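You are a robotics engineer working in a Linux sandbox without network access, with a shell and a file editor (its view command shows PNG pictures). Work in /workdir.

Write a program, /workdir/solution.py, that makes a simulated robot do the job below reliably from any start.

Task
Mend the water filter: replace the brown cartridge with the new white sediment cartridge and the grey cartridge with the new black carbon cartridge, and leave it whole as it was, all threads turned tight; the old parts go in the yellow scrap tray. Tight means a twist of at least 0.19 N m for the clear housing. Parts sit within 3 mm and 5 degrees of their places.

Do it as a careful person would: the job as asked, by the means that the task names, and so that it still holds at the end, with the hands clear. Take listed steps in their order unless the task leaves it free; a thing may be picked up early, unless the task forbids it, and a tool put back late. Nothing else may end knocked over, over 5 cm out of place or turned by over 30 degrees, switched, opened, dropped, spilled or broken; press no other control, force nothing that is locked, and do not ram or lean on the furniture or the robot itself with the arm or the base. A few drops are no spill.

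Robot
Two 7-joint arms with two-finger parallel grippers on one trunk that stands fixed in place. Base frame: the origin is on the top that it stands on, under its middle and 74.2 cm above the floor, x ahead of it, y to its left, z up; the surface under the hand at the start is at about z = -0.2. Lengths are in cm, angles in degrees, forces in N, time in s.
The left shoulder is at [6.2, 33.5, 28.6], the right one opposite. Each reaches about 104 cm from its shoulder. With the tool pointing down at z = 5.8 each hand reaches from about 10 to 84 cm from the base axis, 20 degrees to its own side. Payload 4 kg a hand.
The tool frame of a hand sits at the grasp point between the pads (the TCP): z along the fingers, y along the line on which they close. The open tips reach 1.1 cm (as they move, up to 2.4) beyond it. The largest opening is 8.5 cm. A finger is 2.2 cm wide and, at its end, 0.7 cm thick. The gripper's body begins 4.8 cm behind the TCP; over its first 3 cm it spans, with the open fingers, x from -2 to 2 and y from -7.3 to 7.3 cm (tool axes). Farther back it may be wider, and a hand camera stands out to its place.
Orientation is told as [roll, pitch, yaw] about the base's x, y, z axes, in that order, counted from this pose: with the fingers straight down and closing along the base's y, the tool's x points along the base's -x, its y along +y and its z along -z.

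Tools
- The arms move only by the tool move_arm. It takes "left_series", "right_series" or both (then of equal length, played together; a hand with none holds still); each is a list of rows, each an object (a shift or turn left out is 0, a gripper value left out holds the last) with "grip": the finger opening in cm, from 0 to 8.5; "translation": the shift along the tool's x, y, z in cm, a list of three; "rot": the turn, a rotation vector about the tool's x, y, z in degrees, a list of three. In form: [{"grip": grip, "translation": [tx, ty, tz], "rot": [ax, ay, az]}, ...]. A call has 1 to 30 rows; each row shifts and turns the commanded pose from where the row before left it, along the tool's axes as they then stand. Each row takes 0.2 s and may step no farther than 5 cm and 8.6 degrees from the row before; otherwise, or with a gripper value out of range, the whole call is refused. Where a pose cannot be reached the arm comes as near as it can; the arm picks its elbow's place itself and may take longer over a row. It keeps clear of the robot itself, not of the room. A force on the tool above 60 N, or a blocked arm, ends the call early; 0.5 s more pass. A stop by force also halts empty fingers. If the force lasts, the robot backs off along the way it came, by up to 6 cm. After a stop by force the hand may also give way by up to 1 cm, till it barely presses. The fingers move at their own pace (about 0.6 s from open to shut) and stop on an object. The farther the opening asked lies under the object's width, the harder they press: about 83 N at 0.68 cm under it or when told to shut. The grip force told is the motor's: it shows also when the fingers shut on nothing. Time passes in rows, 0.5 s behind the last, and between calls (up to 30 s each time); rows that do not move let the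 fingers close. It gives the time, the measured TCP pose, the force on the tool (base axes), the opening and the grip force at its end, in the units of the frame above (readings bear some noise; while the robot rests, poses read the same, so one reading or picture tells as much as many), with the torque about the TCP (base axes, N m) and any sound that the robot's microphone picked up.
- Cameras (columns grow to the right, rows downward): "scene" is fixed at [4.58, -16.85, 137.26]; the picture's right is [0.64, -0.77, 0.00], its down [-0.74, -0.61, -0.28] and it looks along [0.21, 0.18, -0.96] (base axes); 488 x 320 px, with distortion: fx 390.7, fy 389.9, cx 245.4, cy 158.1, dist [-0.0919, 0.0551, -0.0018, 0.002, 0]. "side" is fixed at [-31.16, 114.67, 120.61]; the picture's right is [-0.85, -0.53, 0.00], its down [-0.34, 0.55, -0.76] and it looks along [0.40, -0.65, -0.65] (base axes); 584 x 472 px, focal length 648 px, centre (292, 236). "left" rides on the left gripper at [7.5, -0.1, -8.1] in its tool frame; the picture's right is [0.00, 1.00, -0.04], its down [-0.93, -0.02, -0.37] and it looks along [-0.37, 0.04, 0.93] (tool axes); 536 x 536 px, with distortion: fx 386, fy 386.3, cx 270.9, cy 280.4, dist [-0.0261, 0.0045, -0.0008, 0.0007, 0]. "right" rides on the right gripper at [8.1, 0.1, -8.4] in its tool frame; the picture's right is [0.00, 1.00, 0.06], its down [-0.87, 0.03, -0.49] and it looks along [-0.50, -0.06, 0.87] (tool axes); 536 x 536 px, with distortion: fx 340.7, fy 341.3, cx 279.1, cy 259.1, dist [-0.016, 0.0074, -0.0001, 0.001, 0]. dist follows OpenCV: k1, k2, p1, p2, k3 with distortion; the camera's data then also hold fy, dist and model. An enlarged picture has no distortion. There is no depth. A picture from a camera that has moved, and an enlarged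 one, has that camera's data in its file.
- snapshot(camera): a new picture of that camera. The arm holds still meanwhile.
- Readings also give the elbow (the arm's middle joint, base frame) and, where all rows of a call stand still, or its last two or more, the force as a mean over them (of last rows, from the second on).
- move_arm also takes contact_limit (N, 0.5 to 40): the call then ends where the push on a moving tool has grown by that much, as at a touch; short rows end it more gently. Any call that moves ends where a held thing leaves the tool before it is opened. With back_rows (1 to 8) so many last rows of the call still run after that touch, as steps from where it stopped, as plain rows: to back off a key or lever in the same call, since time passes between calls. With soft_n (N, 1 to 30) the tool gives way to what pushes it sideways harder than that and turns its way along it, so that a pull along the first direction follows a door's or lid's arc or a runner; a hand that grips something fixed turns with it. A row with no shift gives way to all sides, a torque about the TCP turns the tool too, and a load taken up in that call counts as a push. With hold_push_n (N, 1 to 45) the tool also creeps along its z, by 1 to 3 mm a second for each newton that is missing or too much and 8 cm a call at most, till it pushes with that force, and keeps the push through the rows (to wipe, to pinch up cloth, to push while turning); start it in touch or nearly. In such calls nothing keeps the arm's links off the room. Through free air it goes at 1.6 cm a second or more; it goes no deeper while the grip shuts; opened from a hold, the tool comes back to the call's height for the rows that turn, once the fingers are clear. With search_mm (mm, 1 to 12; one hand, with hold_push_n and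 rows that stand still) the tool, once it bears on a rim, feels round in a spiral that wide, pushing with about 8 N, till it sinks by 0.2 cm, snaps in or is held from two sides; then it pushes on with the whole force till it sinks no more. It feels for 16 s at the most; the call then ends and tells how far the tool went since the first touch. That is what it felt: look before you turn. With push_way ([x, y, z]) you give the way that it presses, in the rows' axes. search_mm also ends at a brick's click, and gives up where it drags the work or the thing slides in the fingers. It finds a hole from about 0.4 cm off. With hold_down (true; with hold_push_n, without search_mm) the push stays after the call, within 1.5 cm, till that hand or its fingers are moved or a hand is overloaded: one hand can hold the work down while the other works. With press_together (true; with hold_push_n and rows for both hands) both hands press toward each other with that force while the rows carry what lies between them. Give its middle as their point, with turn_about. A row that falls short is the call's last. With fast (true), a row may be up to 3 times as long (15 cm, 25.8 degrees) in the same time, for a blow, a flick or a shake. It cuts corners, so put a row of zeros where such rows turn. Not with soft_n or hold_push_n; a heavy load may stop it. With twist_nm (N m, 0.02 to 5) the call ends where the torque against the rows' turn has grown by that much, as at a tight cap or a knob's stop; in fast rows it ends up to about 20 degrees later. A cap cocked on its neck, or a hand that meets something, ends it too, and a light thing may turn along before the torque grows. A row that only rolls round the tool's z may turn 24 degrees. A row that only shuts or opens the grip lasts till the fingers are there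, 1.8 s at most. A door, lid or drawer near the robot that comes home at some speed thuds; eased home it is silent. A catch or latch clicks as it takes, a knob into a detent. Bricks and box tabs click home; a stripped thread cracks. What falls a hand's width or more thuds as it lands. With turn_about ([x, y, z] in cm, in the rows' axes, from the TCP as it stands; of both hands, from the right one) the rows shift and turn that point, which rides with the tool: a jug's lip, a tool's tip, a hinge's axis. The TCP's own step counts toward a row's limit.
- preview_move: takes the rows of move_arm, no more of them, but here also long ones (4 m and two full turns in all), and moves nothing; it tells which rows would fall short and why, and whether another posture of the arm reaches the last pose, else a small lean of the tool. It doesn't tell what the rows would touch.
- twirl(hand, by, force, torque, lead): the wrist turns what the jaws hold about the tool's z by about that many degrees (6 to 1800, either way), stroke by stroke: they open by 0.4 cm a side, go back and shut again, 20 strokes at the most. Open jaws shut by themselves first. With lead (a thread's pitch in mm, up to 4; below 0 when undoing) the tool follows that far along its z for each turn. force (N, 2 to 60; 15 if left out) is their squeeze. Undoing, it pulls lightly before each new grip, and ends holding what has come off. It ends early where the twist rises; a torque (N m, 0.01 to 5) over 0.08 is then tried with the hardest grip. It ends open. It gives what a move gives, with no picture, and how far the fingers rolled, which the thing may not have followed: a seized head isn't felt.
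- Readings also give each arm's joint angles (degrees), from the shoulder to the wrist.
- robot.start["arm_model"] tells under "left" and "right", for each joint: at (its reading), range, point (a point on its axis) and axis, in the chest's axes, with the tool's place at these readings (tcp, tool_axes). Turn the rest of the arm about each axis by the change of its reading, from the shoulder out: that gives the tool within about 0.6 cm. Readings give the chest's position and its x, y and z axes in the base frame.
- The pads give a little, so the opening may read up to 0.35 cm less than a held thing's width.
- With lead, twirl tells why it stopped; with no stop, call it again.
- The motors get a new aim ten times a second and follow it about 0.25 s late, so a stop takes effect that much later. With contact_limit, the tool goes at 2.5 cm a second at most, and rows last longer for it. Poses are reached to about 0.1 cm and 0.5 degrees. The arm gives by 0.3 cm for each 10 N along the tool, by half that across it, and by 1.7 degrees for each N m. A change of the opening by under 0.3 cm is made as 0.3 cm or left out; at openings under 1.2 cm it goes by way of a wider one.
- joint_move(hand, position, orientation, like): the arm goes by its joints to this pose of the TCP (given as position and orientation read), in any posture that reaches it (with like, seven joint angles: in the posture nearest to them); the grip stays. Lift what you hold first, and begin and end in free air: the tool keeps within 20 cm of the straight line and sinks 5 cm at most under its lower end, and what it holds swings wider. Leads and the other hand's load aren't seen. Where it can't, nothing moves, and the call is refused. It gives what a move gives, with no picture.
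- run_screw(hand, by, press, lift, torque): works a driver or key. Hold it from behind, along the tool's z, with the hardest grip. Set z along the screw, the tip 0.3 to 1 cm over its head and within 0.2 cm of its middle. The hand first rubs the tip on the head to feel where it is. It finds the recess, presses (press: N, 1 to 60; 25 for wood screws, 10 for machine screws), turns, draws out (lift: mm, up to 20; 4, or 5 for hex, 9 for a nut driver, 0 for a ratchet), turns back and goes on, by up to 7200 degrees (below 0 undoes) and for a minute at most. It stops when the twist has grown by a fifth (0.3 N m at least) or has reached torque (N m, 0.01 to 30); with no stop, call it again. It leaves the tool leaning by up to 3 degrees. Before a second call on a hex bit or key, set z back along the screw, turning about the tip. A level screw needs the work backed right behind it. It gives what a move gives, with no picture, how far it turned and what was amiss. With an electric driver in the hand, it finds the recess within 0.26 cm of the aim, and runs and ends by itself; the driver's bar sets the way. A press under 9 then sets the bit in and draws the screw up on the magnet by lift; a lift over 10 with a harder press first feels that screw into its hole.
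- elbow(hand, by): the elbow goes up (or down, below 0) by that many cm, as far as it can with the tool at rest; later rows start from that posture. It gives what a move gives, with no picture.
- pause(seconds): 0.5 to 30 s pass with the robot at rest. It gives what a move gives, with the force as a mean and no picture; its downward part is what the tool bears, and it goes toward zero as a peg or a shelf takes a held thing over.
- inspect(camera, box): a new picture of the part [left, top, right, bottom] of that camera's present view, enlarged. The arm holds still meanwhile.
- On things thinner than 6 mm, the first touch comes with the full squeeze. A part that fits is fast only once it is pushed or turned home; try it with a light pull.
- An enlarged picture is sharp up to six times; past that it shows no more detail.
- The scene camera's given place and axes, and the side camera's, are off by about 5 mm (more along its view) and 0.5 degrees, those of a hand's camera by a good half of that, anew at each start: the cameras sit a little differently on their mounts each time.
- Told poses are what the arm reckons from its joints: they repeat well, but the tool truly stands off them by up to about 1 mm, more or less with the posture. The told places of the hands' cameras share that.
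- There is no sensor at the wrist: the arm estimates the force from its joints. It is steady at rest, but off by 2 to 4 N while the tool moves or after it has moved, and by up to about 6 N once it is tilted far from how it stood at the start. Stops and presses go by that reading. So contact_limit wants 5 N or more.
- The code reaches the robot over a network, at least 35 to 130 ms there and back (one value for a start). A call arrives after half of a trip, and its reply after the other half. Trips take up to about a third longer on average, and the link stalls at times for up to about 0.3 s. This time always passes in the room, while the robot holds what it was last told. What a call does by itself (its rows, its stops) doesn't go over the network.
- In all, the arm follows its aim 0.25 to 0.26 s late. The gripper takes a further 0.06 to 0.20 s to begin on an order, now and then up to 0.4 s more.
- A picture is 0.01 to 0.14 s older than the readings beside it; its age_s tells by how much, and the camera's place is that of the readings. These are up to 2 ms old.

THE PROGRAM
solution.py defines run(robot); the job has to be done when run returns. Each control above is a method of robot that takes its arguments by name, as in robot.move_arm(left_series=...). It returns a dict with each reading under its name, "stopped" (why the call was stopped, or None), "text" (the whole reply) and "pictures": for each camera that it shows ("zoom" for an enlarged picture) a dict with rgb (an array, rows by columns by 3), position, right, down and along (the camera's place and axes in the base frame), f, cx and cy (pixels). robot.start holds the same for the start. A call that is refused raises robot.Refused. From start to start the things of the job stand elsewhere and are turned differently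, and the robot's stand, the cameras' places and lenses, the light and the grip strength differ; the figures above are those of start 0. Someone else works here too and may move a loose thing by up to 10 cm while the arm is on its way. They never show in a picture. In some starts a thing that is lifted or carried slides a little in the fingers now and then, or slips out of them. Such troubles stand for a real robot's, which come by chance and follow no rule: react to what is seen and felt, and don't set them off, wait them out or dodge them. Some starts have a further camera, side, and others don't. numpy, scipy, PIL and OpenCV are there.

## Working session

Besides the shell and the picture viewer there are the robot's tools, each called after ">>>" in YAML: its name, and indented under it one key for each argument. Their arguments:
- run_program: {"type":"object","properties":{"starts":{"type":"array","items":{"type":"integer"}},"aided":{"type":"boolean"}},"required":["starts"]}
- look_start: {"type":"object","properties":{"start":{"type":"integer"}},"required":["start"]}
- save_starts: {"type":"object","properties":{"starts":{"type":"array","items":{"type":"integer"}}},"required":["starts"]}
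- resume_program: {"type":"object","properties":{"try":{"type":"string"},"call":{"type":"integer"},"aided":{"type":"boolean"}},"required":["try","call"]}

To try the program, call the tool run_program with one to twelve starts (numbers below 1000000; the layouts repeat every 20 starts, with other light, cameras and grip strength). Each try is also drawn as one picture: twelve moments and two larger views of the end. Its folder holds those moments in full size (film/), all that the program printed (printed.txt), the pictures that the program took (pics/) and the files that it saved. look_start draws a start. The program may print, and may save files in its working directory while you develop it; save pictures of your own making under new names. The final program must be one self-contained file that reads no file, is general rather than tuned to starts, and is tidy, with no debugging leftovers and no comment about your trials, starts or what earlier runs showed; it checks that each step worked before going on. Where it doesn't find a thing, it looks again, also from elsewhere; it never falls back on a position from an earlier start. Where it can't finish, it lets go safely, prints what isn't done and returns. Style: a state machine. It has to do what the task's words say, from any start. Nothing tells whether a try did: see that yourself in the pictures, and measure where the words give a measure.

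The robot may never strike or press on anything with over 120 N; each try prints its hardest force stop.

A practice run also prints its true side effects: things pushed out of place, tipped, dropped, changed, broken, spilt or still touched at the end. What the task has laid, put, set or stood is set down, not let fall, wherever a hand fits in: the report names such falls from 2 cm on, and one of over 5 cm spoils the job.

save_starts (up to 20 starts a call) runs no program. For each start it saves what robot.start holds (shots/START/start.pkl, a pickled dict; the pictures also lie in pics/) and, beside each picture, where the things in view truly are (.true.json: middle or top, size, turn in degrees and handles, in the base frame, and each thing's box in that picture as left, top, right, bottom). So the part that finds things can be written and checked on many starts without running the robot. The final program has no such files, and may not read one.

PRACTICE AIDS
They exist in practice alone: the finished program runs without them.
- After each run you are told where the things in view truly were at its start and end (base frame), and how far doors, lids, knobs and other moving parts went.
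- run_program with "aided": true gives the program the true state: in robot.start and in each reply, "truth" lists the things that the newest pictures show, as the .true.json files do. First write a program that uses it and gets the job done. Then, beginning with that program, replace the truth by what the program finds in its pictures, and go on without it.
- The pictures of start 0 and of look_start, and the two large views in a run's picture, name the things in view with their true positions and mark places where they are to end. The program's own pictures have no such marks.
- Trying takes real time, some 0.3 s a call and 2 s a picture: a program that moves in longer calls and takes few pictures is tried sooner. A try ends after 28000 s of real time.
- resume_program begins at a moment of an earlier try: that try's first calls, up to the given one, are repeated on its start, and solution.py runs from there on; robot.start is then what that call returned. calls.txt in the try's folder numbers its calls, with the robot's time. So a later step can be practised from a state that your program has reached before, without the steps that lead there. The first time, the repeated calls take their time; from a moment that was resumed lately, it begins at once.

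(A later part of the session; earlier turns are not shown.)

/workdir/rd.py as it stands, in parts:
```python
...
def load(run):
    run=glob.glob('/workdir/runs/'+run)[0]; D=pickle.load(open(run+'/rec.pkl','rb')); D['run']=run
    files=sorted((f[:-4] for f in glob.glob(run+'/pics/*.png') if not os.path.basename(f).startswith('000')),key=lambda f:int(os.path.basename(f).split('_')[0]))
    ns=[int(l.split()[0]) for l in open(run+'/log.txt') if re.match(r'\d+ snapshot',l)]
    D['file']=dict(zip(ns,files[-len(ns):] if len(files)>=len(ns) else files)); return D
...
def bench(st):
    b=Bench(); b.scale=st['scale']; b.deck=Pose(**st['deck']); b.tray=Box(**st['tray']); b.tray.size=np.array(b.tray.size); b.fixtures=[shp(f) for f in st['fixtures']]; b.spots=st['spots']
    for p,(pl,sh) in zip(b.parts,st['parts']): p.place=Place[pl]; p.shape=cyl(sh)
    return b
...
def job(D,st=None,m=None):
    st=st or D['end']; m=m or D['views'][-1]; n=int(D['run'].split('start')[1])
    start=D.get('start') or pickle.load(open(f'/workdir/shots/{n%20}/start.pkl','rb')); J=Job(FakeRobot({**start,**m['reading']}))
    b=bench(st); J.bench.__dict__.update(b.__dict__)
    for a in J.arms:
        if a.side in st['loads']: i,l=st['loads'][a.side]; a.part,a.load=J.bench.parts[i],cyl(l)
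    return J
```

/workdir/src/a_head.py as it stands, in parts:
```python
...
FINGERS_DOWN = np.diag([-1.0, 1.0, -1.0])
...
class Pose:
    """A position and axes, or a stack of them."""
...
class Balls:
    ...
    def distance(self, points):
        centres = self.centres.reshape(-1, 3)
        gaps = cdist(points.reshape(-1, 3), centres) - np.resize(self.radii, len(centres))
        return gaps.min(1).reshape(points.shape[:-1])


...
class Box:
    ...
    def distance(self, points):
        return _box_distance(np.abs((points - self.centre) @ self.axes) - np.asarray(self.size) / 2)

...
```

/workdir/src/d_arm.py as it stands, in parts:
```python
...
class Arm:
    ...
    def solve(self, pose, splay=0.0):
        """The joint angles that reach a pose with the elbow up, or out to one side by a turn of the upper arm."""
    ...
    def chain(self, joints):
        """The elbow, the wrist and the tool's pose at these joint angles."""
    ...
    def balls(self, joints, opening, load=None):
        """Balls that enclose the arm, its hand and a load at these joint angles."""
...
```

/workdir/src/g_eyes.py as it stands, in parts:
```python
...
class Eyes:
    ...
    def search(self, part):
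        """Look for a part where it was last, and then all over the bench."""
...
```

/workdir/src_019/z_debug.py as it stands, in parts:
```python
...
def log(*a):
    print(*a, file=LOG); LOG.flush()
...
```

View /workdir/runs/023_start229/film.png

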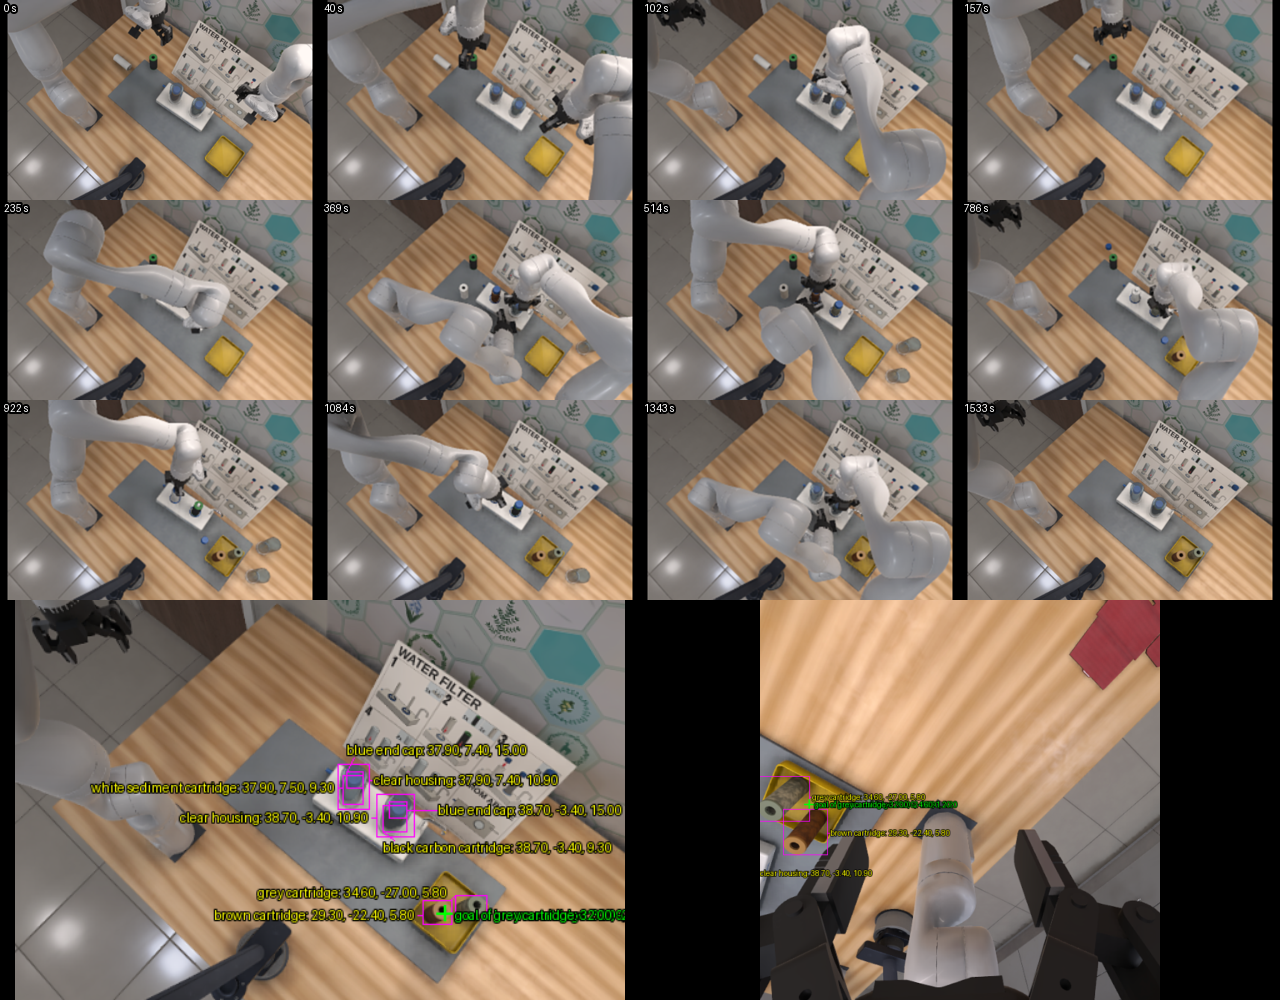

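```bash
cd /workdir && cat > t24.py <<'E'
import glob,re,collections
R=collections.defaultdict(list)
for f in sorted(glob.glob('runs/023_*/log.txt')+glob.glob('runs/01[789]_*/log.txt')):
    st=None; seg=collections.defaultdict(list)
    for l in open(f):
        if l.startswith('=='): p=l.split(); st=p[1]; fit=p[p.index('fitter')+1][0]; side=l.split(')')[0].split()[-1]; continue
        m=re.match(r'\d+ t\d+ move_ (\w) \d+ .*?\[([-\d.]+), ([-\d.]+), ([-\d.]+)\].* j3 (-?\d+)',l)
        if m and st in('UNSCREW','TIGHTEN') and m[1]==fit and 13<float(m[4])<17: seg[st,fit,side].append(int(m[5]))
    for k,v in seg.items(): R[k].append((min(v),max(v)))
for k,v in sorted(R.items()): print(k,len(v),'min',min(a for a,b in v),max(a for a,b in v),'max',min(b for a,b in v),max(b for a,b in v))
E
python3 t24.py; cat t22.py; cat sims.sh; wc -l sim.py
```

```text
('TIGHTEN', 'l', '-1') 21 min -40 -34 max -2 10
('TIGHTEN', 'l', '1') 22 min -42 -30 max -3 9
('TIGHTEN', 'r', '-1') 18 min -31 -4 max 10 36
('TIGHTEN', 'r', '1') 18 min -13 -2 max 20 37
('UNSCREW', 'l', '-1') 24 min -9 0 max 31 39
('UNSCREW', 'l', '1') 24 min -31 -2 max 7 37
('UNSCREW', 'r', '-1') 19 min -40 -36 max 0 6
('UNSCREW', 'r', '1') 19 min -38 -31 max 1 7
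from sim import *
np.set_printoptions(precision=1,suppress=True,linewidth=200)
_p=Arm.pull
def pull(a):
    J=a.link.robot.J; h=J.pilot.holder; g=J.g; q=a.solve(g.pose,g.splay)
    assert np.linalg.norm(a.chain(q)[2].position-g.pose.position)<.01
    B=a.balls(q,g.opening)
    print('   ',a.side[0],'r%.0f'%level_distance(a.shoulder,a.pose.position),'splay',g.splay,'lean %.0f'%angle_between(-UP,g.pose.axes[:,2]),'F%.0f'%a.strength(q),'gap %.1f'%(h.body.distance(B.centres)-B.radii).min(),'tilt %.0f'%angle_between(-UP,h.pose.axes[:,2]),file=sys.stderr,end=''); return _p(a)
Arm.pull=pull
_t=Job.take
def take(J,p,g): J.g=g; _t(J,p,g)
Job.take=take
for n in sys.argv[1:]: go(int(n))
#!/bin/bash
export OMP_NUM_THREADS=1 OPENBLAS_NUM_THREADS=1; cd /workdir; m=$(( ($2+$3)/2 ))
(python3 sim.py $1 $(seq $2 $m) > /tmp/a 2>&1 & python3 sim.py $1 $(seq $((m+1)) $3) >/tmp/b 2>&1; wait); cat /tmp/a /tmp/b | grep -v "OK . [0-9.]* t[0-9]* cpu[0-9]*  [^F]*$" | cut -c1-420; echo "OK: $(cat /tmp/a /tmp/b | grep -c ' OK ')"
97 sim.py
```

```bash
cd /workdir && cat > t23.py <<'E'
from rd import *
np.set_printoptions(precision=1,suppress=True,linewidth=200)
D=load('023_start210'); J=job(D); L,R=J.arms
def P(p,o): return Pose(np.array(p,float),Rotation.from_euler('xyz',o,degrees=True).as_matrix()@FINGERS_DOWN)
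def show(q):
    e,w,p=L.chain(q); b=L.balls(q,3.6); own=Balls(b.centres[-6:-1],5.0)
    print(q.round(),e,w,p.position,np.array([(f.distance(b.centres)-b.radii).min() for f in J.bench.fixtures]),'own',(own.distance(b.centres[:24])-b.radii[:24]).min().round(1))
print([(f.centre,getattr(f,'size',None)) for f in J.bench.fixtures], J.bench.fixtures[-1].axes)
a=L.solve(P([25.02,16.47,23.35],[-0.2,-38.6,64.6]),-4); b=np.array([80.5,32.4,0,88.4,17.3,100.9,-158.7])
for q in np.linspace(a,b,7): show(q)
print()
for p,o,s in (([18.55,15.07,28.47],[-4.8,-22.1,81.4],-2),([36.88,24.72,37.05],[-0.1,-0.2,164.7],0),([36.88,24.72,37.05],[-0.1,-0.2,164.7],26),([34.37,18.34,33.97],[-0.3,8.7,-177.9],15),([28.59,24.7,36.93],[0.2,-0.3,160.1],1)): show(L.solve(P(p,o),s))
print(L.limits.T)
E
python3 t23.py; grep -E "joint l 0  \[36\.[89]" runs/023_start2[13]0/log.txt | awk '{print $(NF-2)}' | sort | uniq -c | head; grep -n "def find_leaflet" -A42 src/c_find.py
```

```text
[(array([-2.,  0., 20.]), None), (array([ 6., 33.,  9.]), None), (array([  6., -33.,   9.]), None), (array([50.8, 22.3, 11.7]), (3, 43.0, np.float64(30.740544715926102))), (array([55.9, 55.1, -1.1]), (40, 300, 300))] [[ 0.2 -1.   0. ]
 [ 1.   0.2  0. ]
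 [ 0.   0.   1. ]]
[ 69.  17.  -4. 115.  26.  79.  29.] [10.4 21.4 68.8] [16.6 -0.9 47.5] [25.  16.5 23.4] [ 8.2  3.6 31.8 10.6  2.5] own 13.8
[ 71.  20.  -3. 111.  25.  83.  -2.] [10.6 19.6 68.2] [16.6 -3.5 47.8] [24.5 14.5 23.9] [ 8.5  3.6 29.6 12.2  2.5] own 16.9
[ 73.  22.  -3. 106.  23.  87. -33.] [10.6 17.8 67.5] [16.4 -6.1 47.9] [23.8 12.6 24.4] [ 9.   3.6 29.  13.9  2.5] own 17.7
[ 75.  25.  -2. 102.  22.  90. -65.] [10.6 16.  66.8] [16.1 -8.6 48. ] [23.  10.7 24.9] [ 9.4  3.6 29.3 15.9  2.5] own 17.0
[ 77.  27.  -1.  97.  20.  94. -96.] [10.4 14.2 66. ] [ 15.6 -11.1  48.1] [22.1  8.8 25.3] [ 9.6  3.6 28.  17.6  2.5] own 15.5
[  79.   30.   -1.   93.   19.   97. -127.] [10.1 12.4 65.1] [ 15.  -13.5  48.1] [21.   7.  25.7] [ 9.4  3.6 26.7 17.6  2.5] own 16.1
[  80.   32.    0.   88.   17.  101. -159.] [ 9.7 10.8 64.1] [ 14.2 -15.9  48. ] [19.8  5.2 26.1] [ 7.9  3.6 25.1 17.6  2.5] own 14.0

[ 72.   2.  -2. 113.  14.  83.  21.] [ 6.5 31.3 70.6] [14.3  4.  57. ] [18.5 15.1 28.5] [ 6.7  3.6 33.1 16.2  2.5] own 12.9
[15.  1.  0. 94.  0. 85.  0.] [ 6.7 32.8 70.7] [37.  24.6 68. ] [36.9 24.7 37.1] [21.4  3.6 53.9  9.2  2.5] own 20.9
[40.  1. 26. 94. -0. 85.  1.] [ 6.6 32.4 70.7] [37.  24.6 68. ] [36.9 24.7 37.1] [21.4  3.6 53.9  9.2  2.5] own 20.9
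[ 49.  -4.  15. 105.   7.  72. -37.] [ 4.1 35.2 70.6] [29.7 18.  64.6] [34.4 18.3 34. ] [21.4  3.6 50.2 11.   0.6] own 20.2
[ 21. -10.   1. 104.  -0.  86.  -0.] [-0.7 35.6 70.1] [28.8 24.7 67.9] [28.6 24.7 36.9] [21.4  3.6 53.9  9.6  1. ] own 17.6
[[-170.  -121.  -170.    25.  -170.    12.  -167. ]
 [ 170.   121.   170.   143.5  170.   114.   167. ]]
      2 10
      2 2
      1 26
      2 3
      3 4
      5 5
      1 6
      1 7
      1 9
      4 so
267:def find_leaflet(views, table, deck, shoulders):
268-    """The leaning leaflet and the wall behind it as boxes, or None."""
269-    slope = np.array([LEAFLET_LEAN, 0, LEAFLET_HEIGHT])
270-    half = LEAFLET_WIDTH / 2
271-    inside = [slope * 0.03 + (0, y, 0) for y in np.linspace(1 - half, half - 1, 16)]
272-    outside = [(-0.8, y, 0) for y in np.linspace(1 - half, half - 1, 16)]
273-    for side, share in product((-1, 1), np.linspace(0.04, 0.5, 8)):
274-        inside.append(slope * share + (0, side * (half - 0.8), 0))
275-        outside.append(slope * share + (0, side * (half + 0.8), 0))
276-    shifts = np.array(list(product(np.arange(4, 24, 0.8), np.arange(-16, 16, 0.8), [0])))
277-    best = (0.3, None, None)
278-    for side, skew in product((90, -90), range(-32, 33, 2)):
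279-        axes = turn(UP, bearing(deck.axes[:, 0]) + side + skew)
280-        feet = at_height(deck.position, table) + shifts @ axes.T
281-        inner, outer = (feet[:, None] + np.array(points) @ axes.T for points in (inside, outside))
282-        scores = pooled(contrast(view, "white", inner, outer) for view in views)
283-        if scores.max() > best[0]:
284-            best = (scores.max(), feet[np.argmax(scores)], axes)
285-    if best[1] is None:
286-        return None
287-    foot, axes = best[1:]
288-    sheet = axes @ turn(ACROSS, np.degrees(np.arctan2(LEAFLET_LEAN, LEAFLET_HEIGHT)))
289-    wall = max(LEAFLET_DEPTH, *((shoulder - foot) @ axes[:, 0] + 9.5 for shoulder in shoulders))
290-    return [Box(foot + axes @ slope / 2 + sheet[:, 0], sheet, (3, LEAFLET_WIDTH + 1, np.linalg.norm(slope) + 1)),
291-            Box(foot + axes[:, 0] * (wall + 20), axes, (40, 300, 300))]
292-
293-
294-def find_clear_ground(views, deck, board):
295-    """Points of the board, and of the table beside it, with plain ground all round them."""
296-    reach = 50
297-    points = grid(at_height(deck.position, board - BOARD_THICKNESS / 2), reach, 1.0)
298-    pixels = [view.project(points) for view in views]
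299-    logs = np.log1p([view.sample(view.rgb, place) for view, place in zip(views, pixels)])
300-    hidden = ~np.array([view.shows(place) for view, place in zip(views, pixels)])
301-    tints = np.ma.array(logs - 0.8 * logs.mean(-1, keepdims=True), mask=np.repeat(hidden[..., None], 3, -1))
302-    tints = np.ma.median(tints, 0).filled(9)
303-    off_base = np.linalg.norm(points - deck.position, axis=1)
304-    seen, grey = ~hidden.all(0), np.ptp(tints, axis=1) < 0.2
305-    on_board = np.linalg.norm(tints - np.median(tints[seen & grey & (off_base < 20)], 0), axis=1) < 0.16
306-    on_table = np.linalg.norm(tints - np.median(tints[seen & ~on_board], 0), axis=1) < 0.2
307-    disc = cv2.getStructuringElement(cv2.MORPH_ELLIPSE, (9, 9))
308-    spots = []
309-    for ground, level in ((on_board & (off_base < 40), board), (on_table & ~on_board, board - BOARD_THICKNESS)):
```

```bash
cd /workdir && cat > t24.py <<'E'
import glob,re,collections
out=[]
for f in sorted(glob.glob('runs/023_*/log.txt')+glob.glob('runs/01[789]_*/log.txt')):
    last={}
    for l in open(f):
        if l.startswith('REFUSED'):
            h=re.search(r"'hand': '(\w)",l); 
            if h: print(f[5:17],last.get(h[1]),[round(float(x)) for x in re.findall(r'-?\d+\.\d+(?:e-?\d+)?',l)],l[-45:-1])
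        m=re.match(r'\d+ t\d+ (\w+) (\w) \d+ .*?(\[[-\d., ]+\] \[[-\d., ]+\]).* w ([\d.]+) g (\d+) j3 (-?\d+) j7 (-?\d+)',l)
        if m:
            j=int(m[7])
            if m[1]=='joint' and m[2] in last: out.append((abs(j-last[m[2]][0]),float(m[4])>1 and int(m[5])>6))
            last[m[2]]=(j,m[3],m[5])
print(sorted(a for a,b in out if not b)[-12:],sorted(a for a,b in out if b)[-12:],len(out))
E
python3 t24.py | cut -c1-230
```

```text
018_start205 (-71, '[26.01, -29.02, 24.69] [-0.3, -0.1, 120.1]', '0') [19, -31, 25, 0, -20, 20, -32, -39, 0, 143, -17, 65, -122]  call (it found no way there; nothing moved)
023_start205 (-70, '[25.88, -29.01, 24.78] [-0.1, -0.1, 120.0]', '0') [19, -31, 25, 0, -20, 20, -34, -40, 0, 143, -18, 66, -120]  call (it found no way there; nothing moved)
023_start210 (30, '[25.02, 16.47, 23.35] [-0.2, -38.6, 64.6]', '46') [20, 5, 26, 0, 45, -105, 81, 32, 0, 88, 17, 101, -159]  call (it found no way there; nothing moved)
023_start210 (30, '[25.02, 16.47, 23.35] [-0.2, -38.6, 64.6]', '46') [20, 5, 26, 0, 45, -105, 80, 32, 0, 89, 17, 101, -159]  call (it found no way there; nothing moved)
023_start210 (30, '[25.02, 16.47, 23.35] [-0.2, -38.6, 64.6]', '46') [20, 5, 26, 0, 45, -105, 81, 32, 0, 88, 17, 101, -159]  call (it found no way there; nothing moved)
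023_start210 (22, '[18.55, 15.07, 28.47] [-4.8, -22.1, 81.4]', '46') [19, 5, 26, 0, 45, -120, 87, 29, 0, 94, 23, 96, -153]  call (it found no way there; nothing moved)
[154, 154, 154, 154, 154, 155, 155, 157, 157, 167, 168, 184] [159, 160, 165, 165, 166, 170, 179, 194, 198, 199, 214, 219] 5283
```

View /workdir/start0/pics/000_side.png

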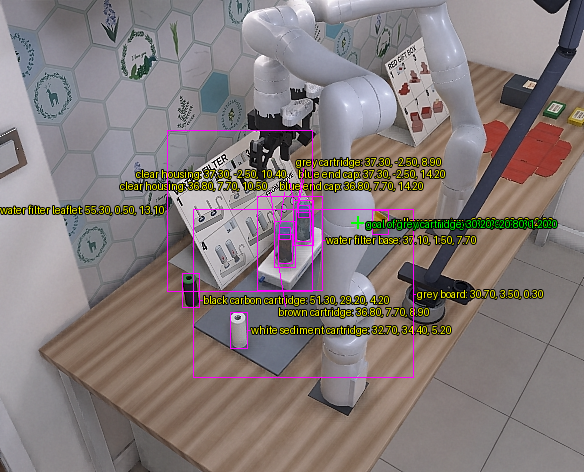

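```bash
cd /workdir && cat sim.py
```

```text
# offline run of the state machine with a fake robot: python3 sim.py DROP_PROB starts...
from rd import *
import io,contextlib
def truth(n):
    T=[]
    for f in glob.glob(f'/workdir/shots/{n}/**/*.true.json',recursive=True):
        t=json.load(open(f)); T+=t['things'] if isinstance(t,dict) else t
    return T
class Sim:
    Refused=KeyError
    def __init__(s,n,p,seed=0):
        s.start=pickle.load(open(f'/workdir/shots/{n}/start.pkl','rb')); s.T=truth(n)+truth((n+20)%40); s.r={k:v for k,v in s.start.items() if k.startswith(('left_','right_'))}; s.t=0; s.rolled=Counter(); s.n=n; s.p=p; s.rng=np.random.default_rng(n+100*seed); s.drops=[]; s.true={}
    def arm(s,h): return s.J.arms[h=='right']
    def put(s,h,pose):
        s.r[h+'_position']=pose.position; s.r[h+'_orientation']=Rotation.from_matrix(pose.axes@FINGERS_DOWN).as_euler('xyz',degrees=True); s.r[h+'_joint angles']=s.arm(h).solve(pose)
    def out(s,stopped=None): return dict(s.r,stopped=stopped,text='heard: snap')
    def pause(s,seconds): return s.out()
    def level(s,p):
        return s.J.bench.board if s.boardbox.distance(p)<0 else s.J.bench.table
    def joint_move(s,hand,position,orientation,like):
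        a=s.arm(hand); b=s.J.bench; s.t+=1+np.abs(like-a.joints).max()/20
        if a.part and s.r[hand+'_grip_force']>6 and s.rng.random()<s.p and len(s.drops)<2:
            for k in range(999):
                ax=heading(s.rng.uniform(0,360)) if s.rng.random()<(.4 if a.part.kind is CAP else .9) else UP*(1 if a.part.kind is not CAP else s.rng.choice([1,-1]))
                sh=replace(a.held,axis=ax); c=a.held.centre+s.rng.normal(size=3)*(3+k/10); sh.centre=at_height(c,s.level(c)+sh.rise+.4*(b.tray.distance(at_height(c,b.board+1))<0))
                sp=max(sh.height/2-sh.radius,0)
                if c[0]>15 and min(t.distance(sh.centre+np.outer([-sp,0,sp],ax)).min() for t in b.things([a.part]))>sh.radius: break
            s.true[a.part]=sh; s.drops.append((a.part.kind.name,sh.centre.round(),ax.round(1))); s.r[hand+'_grip_force']=0; return s.out('left the tool')
        s.put(hand,a.chain(np.array(like))[2]); s.r[hand+'_contact_force']=[0,0,0]; return s.out()
    def move_arm(s,left_series=None,right_series=None,**k):
        h='left' if left_series else 'right'; a=s.arm(h); b=s.J.bench; pose=a.pose; s.t+=.7; s.r[h+'_contact_force']=[0,0,0]
        if k.get('hold_down'):
            s.r[h+'_contact_force']=[0,0,30]; pose=pose.raised(-1.2); s.put(h,pose.turned(turn(unit(np.cross(pose.axes[:,2],UP)),s.rng.uniform(2,6)),pose.position)); return s.out()
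        if 'push_way' in k and 'translation' in (left_series or right_series)[0]:
            d=pose.axes@np.sum([r['translation'] for r in left_series or right_series],0); q=s.J.part; sh=q.shape; al=sh.axis*(d@sh.axis)
            s.true[q]=replace(sh,centre=sh.centre+(d if sh.upright else al+(d-al)/2))
        for row in left_series or right_series:
            s.t+=.2
            if 'grip' in row:
                near=[p for p in b.parts if p.shape is not None and p.place is not Place.LOST and p.shape.distance(pose.carry([(0,0,1.5)]))[0]<.6 and 2*p.shape.radius>row['grip']>0]
                s.r[h+'_width']=2*near[0].shape.radius if near else row['grip']; s.r[h+'_grip_force']=80*bool(near)
            new=Pose(pose.position+pose.axes@row.get('translation',[0,0,0]),pose.axes@Rotation.from_rotvec(row.get('rot',[0,0,0]),degrees=True).as_matrix())
            if 'twist_nm' in k and a.part:
                if s.rolled[a.part]+row['rot'][2]>0: s.put(h,pose); return s.out('torque')
                s.rolled[a.part]=max(s.rolled[a.part]+row['rot'][2],-790)
            if 'contact_limit' in k and a.part and new.position[2]<pose.position[2]:
                l=a.load.out_of(new); hm=b.home(a.part)
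                z=hm.foot[2]+.65*(a.part.kind is HOUSING) if level_distance(hm.centre,l.centre)<.5 else b.board+.4 if b.tray.distance(at_height(l.centre,b.board+1))<0 else s.level(l.centre)
                if l.centre[2]-l.rise<z: s.put(h,pose); return s.out('force')
            pose=new
        s.put(h,pose); return s.out()
def survey(E):
    s=E.link.robot; b,P=E.bench,E.pilot; T=lambda n:tt(s.T,n)
    p,q=(np.array(T(n)[0]['centre']) for n in('brown cartridge','grey cartridge'))
    b.deck=None; b.fixtures=[standing(MAST_FOOT,5.5,40)]+[standing(at_height(a.shoulder,0),6,18) for a in P.arms]; E.sweep()
    b.scale=level_distance(p,q)/10.2; b.set_deck(Pose((p+q)/2-UP*4.4*b.scale,turn(UP,bearing(q-p))))
    t=T('water filter leaflet')[0]; A=turn(UP,t['yaw']+90); foot=at_height(t['centre'],b.table)-A[:,0]*9.65; sh=A@turn(ACROSS,27)
    wall=max(LEAFLET_DEPTH,*((a.shoulder-foot)@A[:,0]+9.5 for a in P.arms))
    b.fixtures+=[Box(foot+A@[6.75,0,13.25]+sh[:,0],sh,(3,43,31)),Box(foot+A[:,0]*(wall+20),A,(40,300,300))]
    for a in P.arms: E.look_at(b.deck.position+UP*10,5,[a])
    t=T('yellow scrap tray')[0]; b.tray=Box(np.array(t['centre']),turn(UP,t['yaw']),np.array(t['size']))
    for x in b.seats:
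        x.new.shape=tshape(dict(truth=s.T),x.new.kind,np.array(T(x.new.kind.name)[0]['centre']),b.scale); x.new.place=Place.LOOSE; E.look_at(x.new.shape.centre,3)
    t=(T('grey board') or [dict(centre=[29.6,-11.8,0.1],yaw=-93,size=[68,27])])[0]; s.boardbox=Box(at_height(t['centre'],b.board),turn(UP,t['yaw']),(t['size'][0],t['size'][1],99)); g=grid(at_height(b.deck.position,b.board),50,1.0); d=s.boardbox.distance(g)
    g[d>0,2]-=1; ok=((d<-4.5)|((d>4.5)&((g-t['centre'])@A[:,0]>-35)&((g-t['centre'])@A[:,1]<47)))&(g[:,0]>15)&(b.fixtures[-1].distance(g)>LEAFLET_DEPTH-3)
    b.spots=g[ok&(np.min([x.distance(g+UP) for x in b.things()+[b.tray]],0)>5.5)]
Eyes.survey=survey
for n in('view','overview','track','track_filter','track_tray'): setattr(Eyes,n,lambda *a:None)
def track(E,part,views):
    s=E.link.robot; b=E.bench
    if s.p<0 and s.rng.random()<-s.p and len(s.drops)<3:
        for k in range(999):
            c=part.shape.centre+heading(s.rng.uniform(0,360))*s.rng.uniform(4,10); sh=replace(part.shape,centre=at_height(c,s.level(c)+part.shape.rise))
            if min(t.distance(sh.core).min() for t in b.things([part])+[b.tray])>sh.radius+.5: break
        s.true[part]=sh; s.drops.append((part.kind.name,sh.centre.round())); part.place=Place.LOST; raise Setback('slipped')
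Eyes.track=track
def search(E,part):
    E.look_at(at_height(part.shape.centre,E.bench.board+3),4); part.shape=E.link.robot.true[part]; part.place=Place.LOOSE
Eyes.search=search
Eyes.check_result=lambda E:(E.look_at(E.bench.tray.centre+UP*3,3),E.look_at(E.bench.deck.position+UP*6,3))
def go(n,p=0,seed=0):
    s=Sim(n,p,seed); s.J=J=Job(s); o=io.StringIO(); t=time.time()
    with contextlib.redirect_stdout(o): J.run()
    L=o.getvalue().splitlines()
    print(n,'OK' if L[-1].startswith('The') else 'FAIL',J.fitter and J.fitter.side[0],J.stroke,f't{s.t:.0f} cpu{time.time()-t:.0f}',{k[:48]:v for k,v in Counter(L[:-1]).items() if 'slipped' not in k} or '',[k[0].name[0]+k[1].kind.name[:3]+str(v) for k,v in J.tries.items() if k[0] in(State.STAND,State.FREE)] or '',str(s.drops).replace('array','').replace('  ',' ') if s.drops and len(L)>1 else '',flush=True); return J
def plot(J,extra=(),pts=()):
    I=np.full((536,536,3),255,np.uint8); b=J.bench; k=4.6; f=lambda p:(np.stack([268-np.array(p)[...,1]*k,480-np.array(p)[...,0]*k],-1)).astype(np.int32)
    for p in b.spots: cv2.circle(I,f(p).tolist(),1,(150,220,150),-1)
    for s in b.things():
        if isinstance(s,Box): cv2.polylines(I,[cv2.convexHull(f(s.outline(0)))],True,(0,0,0))
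        else: cv2.polylines(I,[f(s.outline(s.centre+UP*999+.1))],True,(0,0,255))
    for B in [J.brace_room,*extra]:
        for c,r in zip(B.centres,B.radii): cv2.circle(I,f(c).tolist(),int(r*k),(255,int(np.clip(c[2]*4,0,230)),0),1)
    for p in pts: cv2.circle(I,f(p).tolist(),3,(255,0,255),-1)
    return I
if __name__=='__main__':
    for n in sys.argv[2:]: go(int(n)%40,float(sys.argv[1]),int(n)//40)
```

```bash
cd /workdir && cat > caps.py <<'E'
import glob,re,sys
for f in sorted(glob.glob(f'runs/{sys.argv[1]}_*/log.txt')):
    st=None; out=[]; prev={}; peak=None
    for l in open(f):
        if l.startswith('=='):
            if st=='PRESS' and peak is not None: out.append(f'NOSNAP{peak}')
            st=l.split()[1]; peak=0; continue
        m=re.match(r'\d+ t\d+ \w+ (\w) .* F (\[.*?\]) ',l)
        if not m: continue
        F=[round(x) for x in eval(m[2])]
        if st=='UNCAP' and 'hold_push' in l: out.append(f'b{F[2]}')
        if peak is not None: peak=max(peak,F[2])
        h=re.search(r"heard: ([^']*)",l)
        if h: out.append(f"{st[0]}{m[1]}:{h[1][:12]}{prev.get(m[1])}".replace(', ',',')); peak=None
        prev[m[1]]=F
    print(f[14:-8],*out)
E
python3 caps.py 023
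```

```text
205 b44 Ul:pop[4,-4,-14] b44 Ur:pop[3,0,-14] Pl:snap[-1,4,27] Pr:snap[-6,-5,27]
210 b43 Ul:pop[1,0,-5] b44 Ul:pop[-3,2,-5] Pl:snap[-4,5,18] Pl:snap[-5,4,15]
220 b45 Ul:pop[5,-5,-21] b44 Ur:pop[4,5,-21] Pl:snap[-5,4,28] Pr:snap[-6,-6,32]
222 b45 Ur:pop[1,5,-40] b43 Ur:pop[6,10,-37] Pr:snap[-9,-6,41] Pr:snap[-8,-3,33]
223 b45 Ur:pop[2,2,-16] b43 Ur:pop[7,5,-24] Pr:snap[-1,-6,24] Pr:snap[-4,-4,35]
225 b45 Ul:pop[2,-6,-36] b44 Ur:pop[4,7,-33] Pl:snap[-6,7,38] Pr:snap[-6,-7,35]
226 b42 Ul:pop[6,-4,-36] b44 Ur:pop[7,7,-34] Pl:snap[-7,8,39] Pr:snap[-6,-7,34]
227 b43 Ur:pop[7,4,-24] b44 Ur:pop[5,1,-21] Pr:snap[-1,-4,18] Pr:snap[-1,-3,17]
228 b44 Ul:pop[1,2,-8] b45 Ur:pop[1,1,-8] Fl:snap[-1,-2,1] Fr:snap[0,-2,1]
229 b42 Ul:pop[4,-4,-21] b42 Ur:pop[4,5,-29] Pl:snap[-3,4,30] Pr:snap[-4,-3,32]
230 b46 Ul:pop[0,-3,-35] b43 Ul:pop[8,-4,-30] Pl:snap[-9,7,42] Pl:snap[-5,3,21]
232 b44 Ul:pop[5,-6,-17] b42 Ur:pop[-4,0,-4] Pl:snap[-5,1,16] Fr:snap[-3,-2,3]
```

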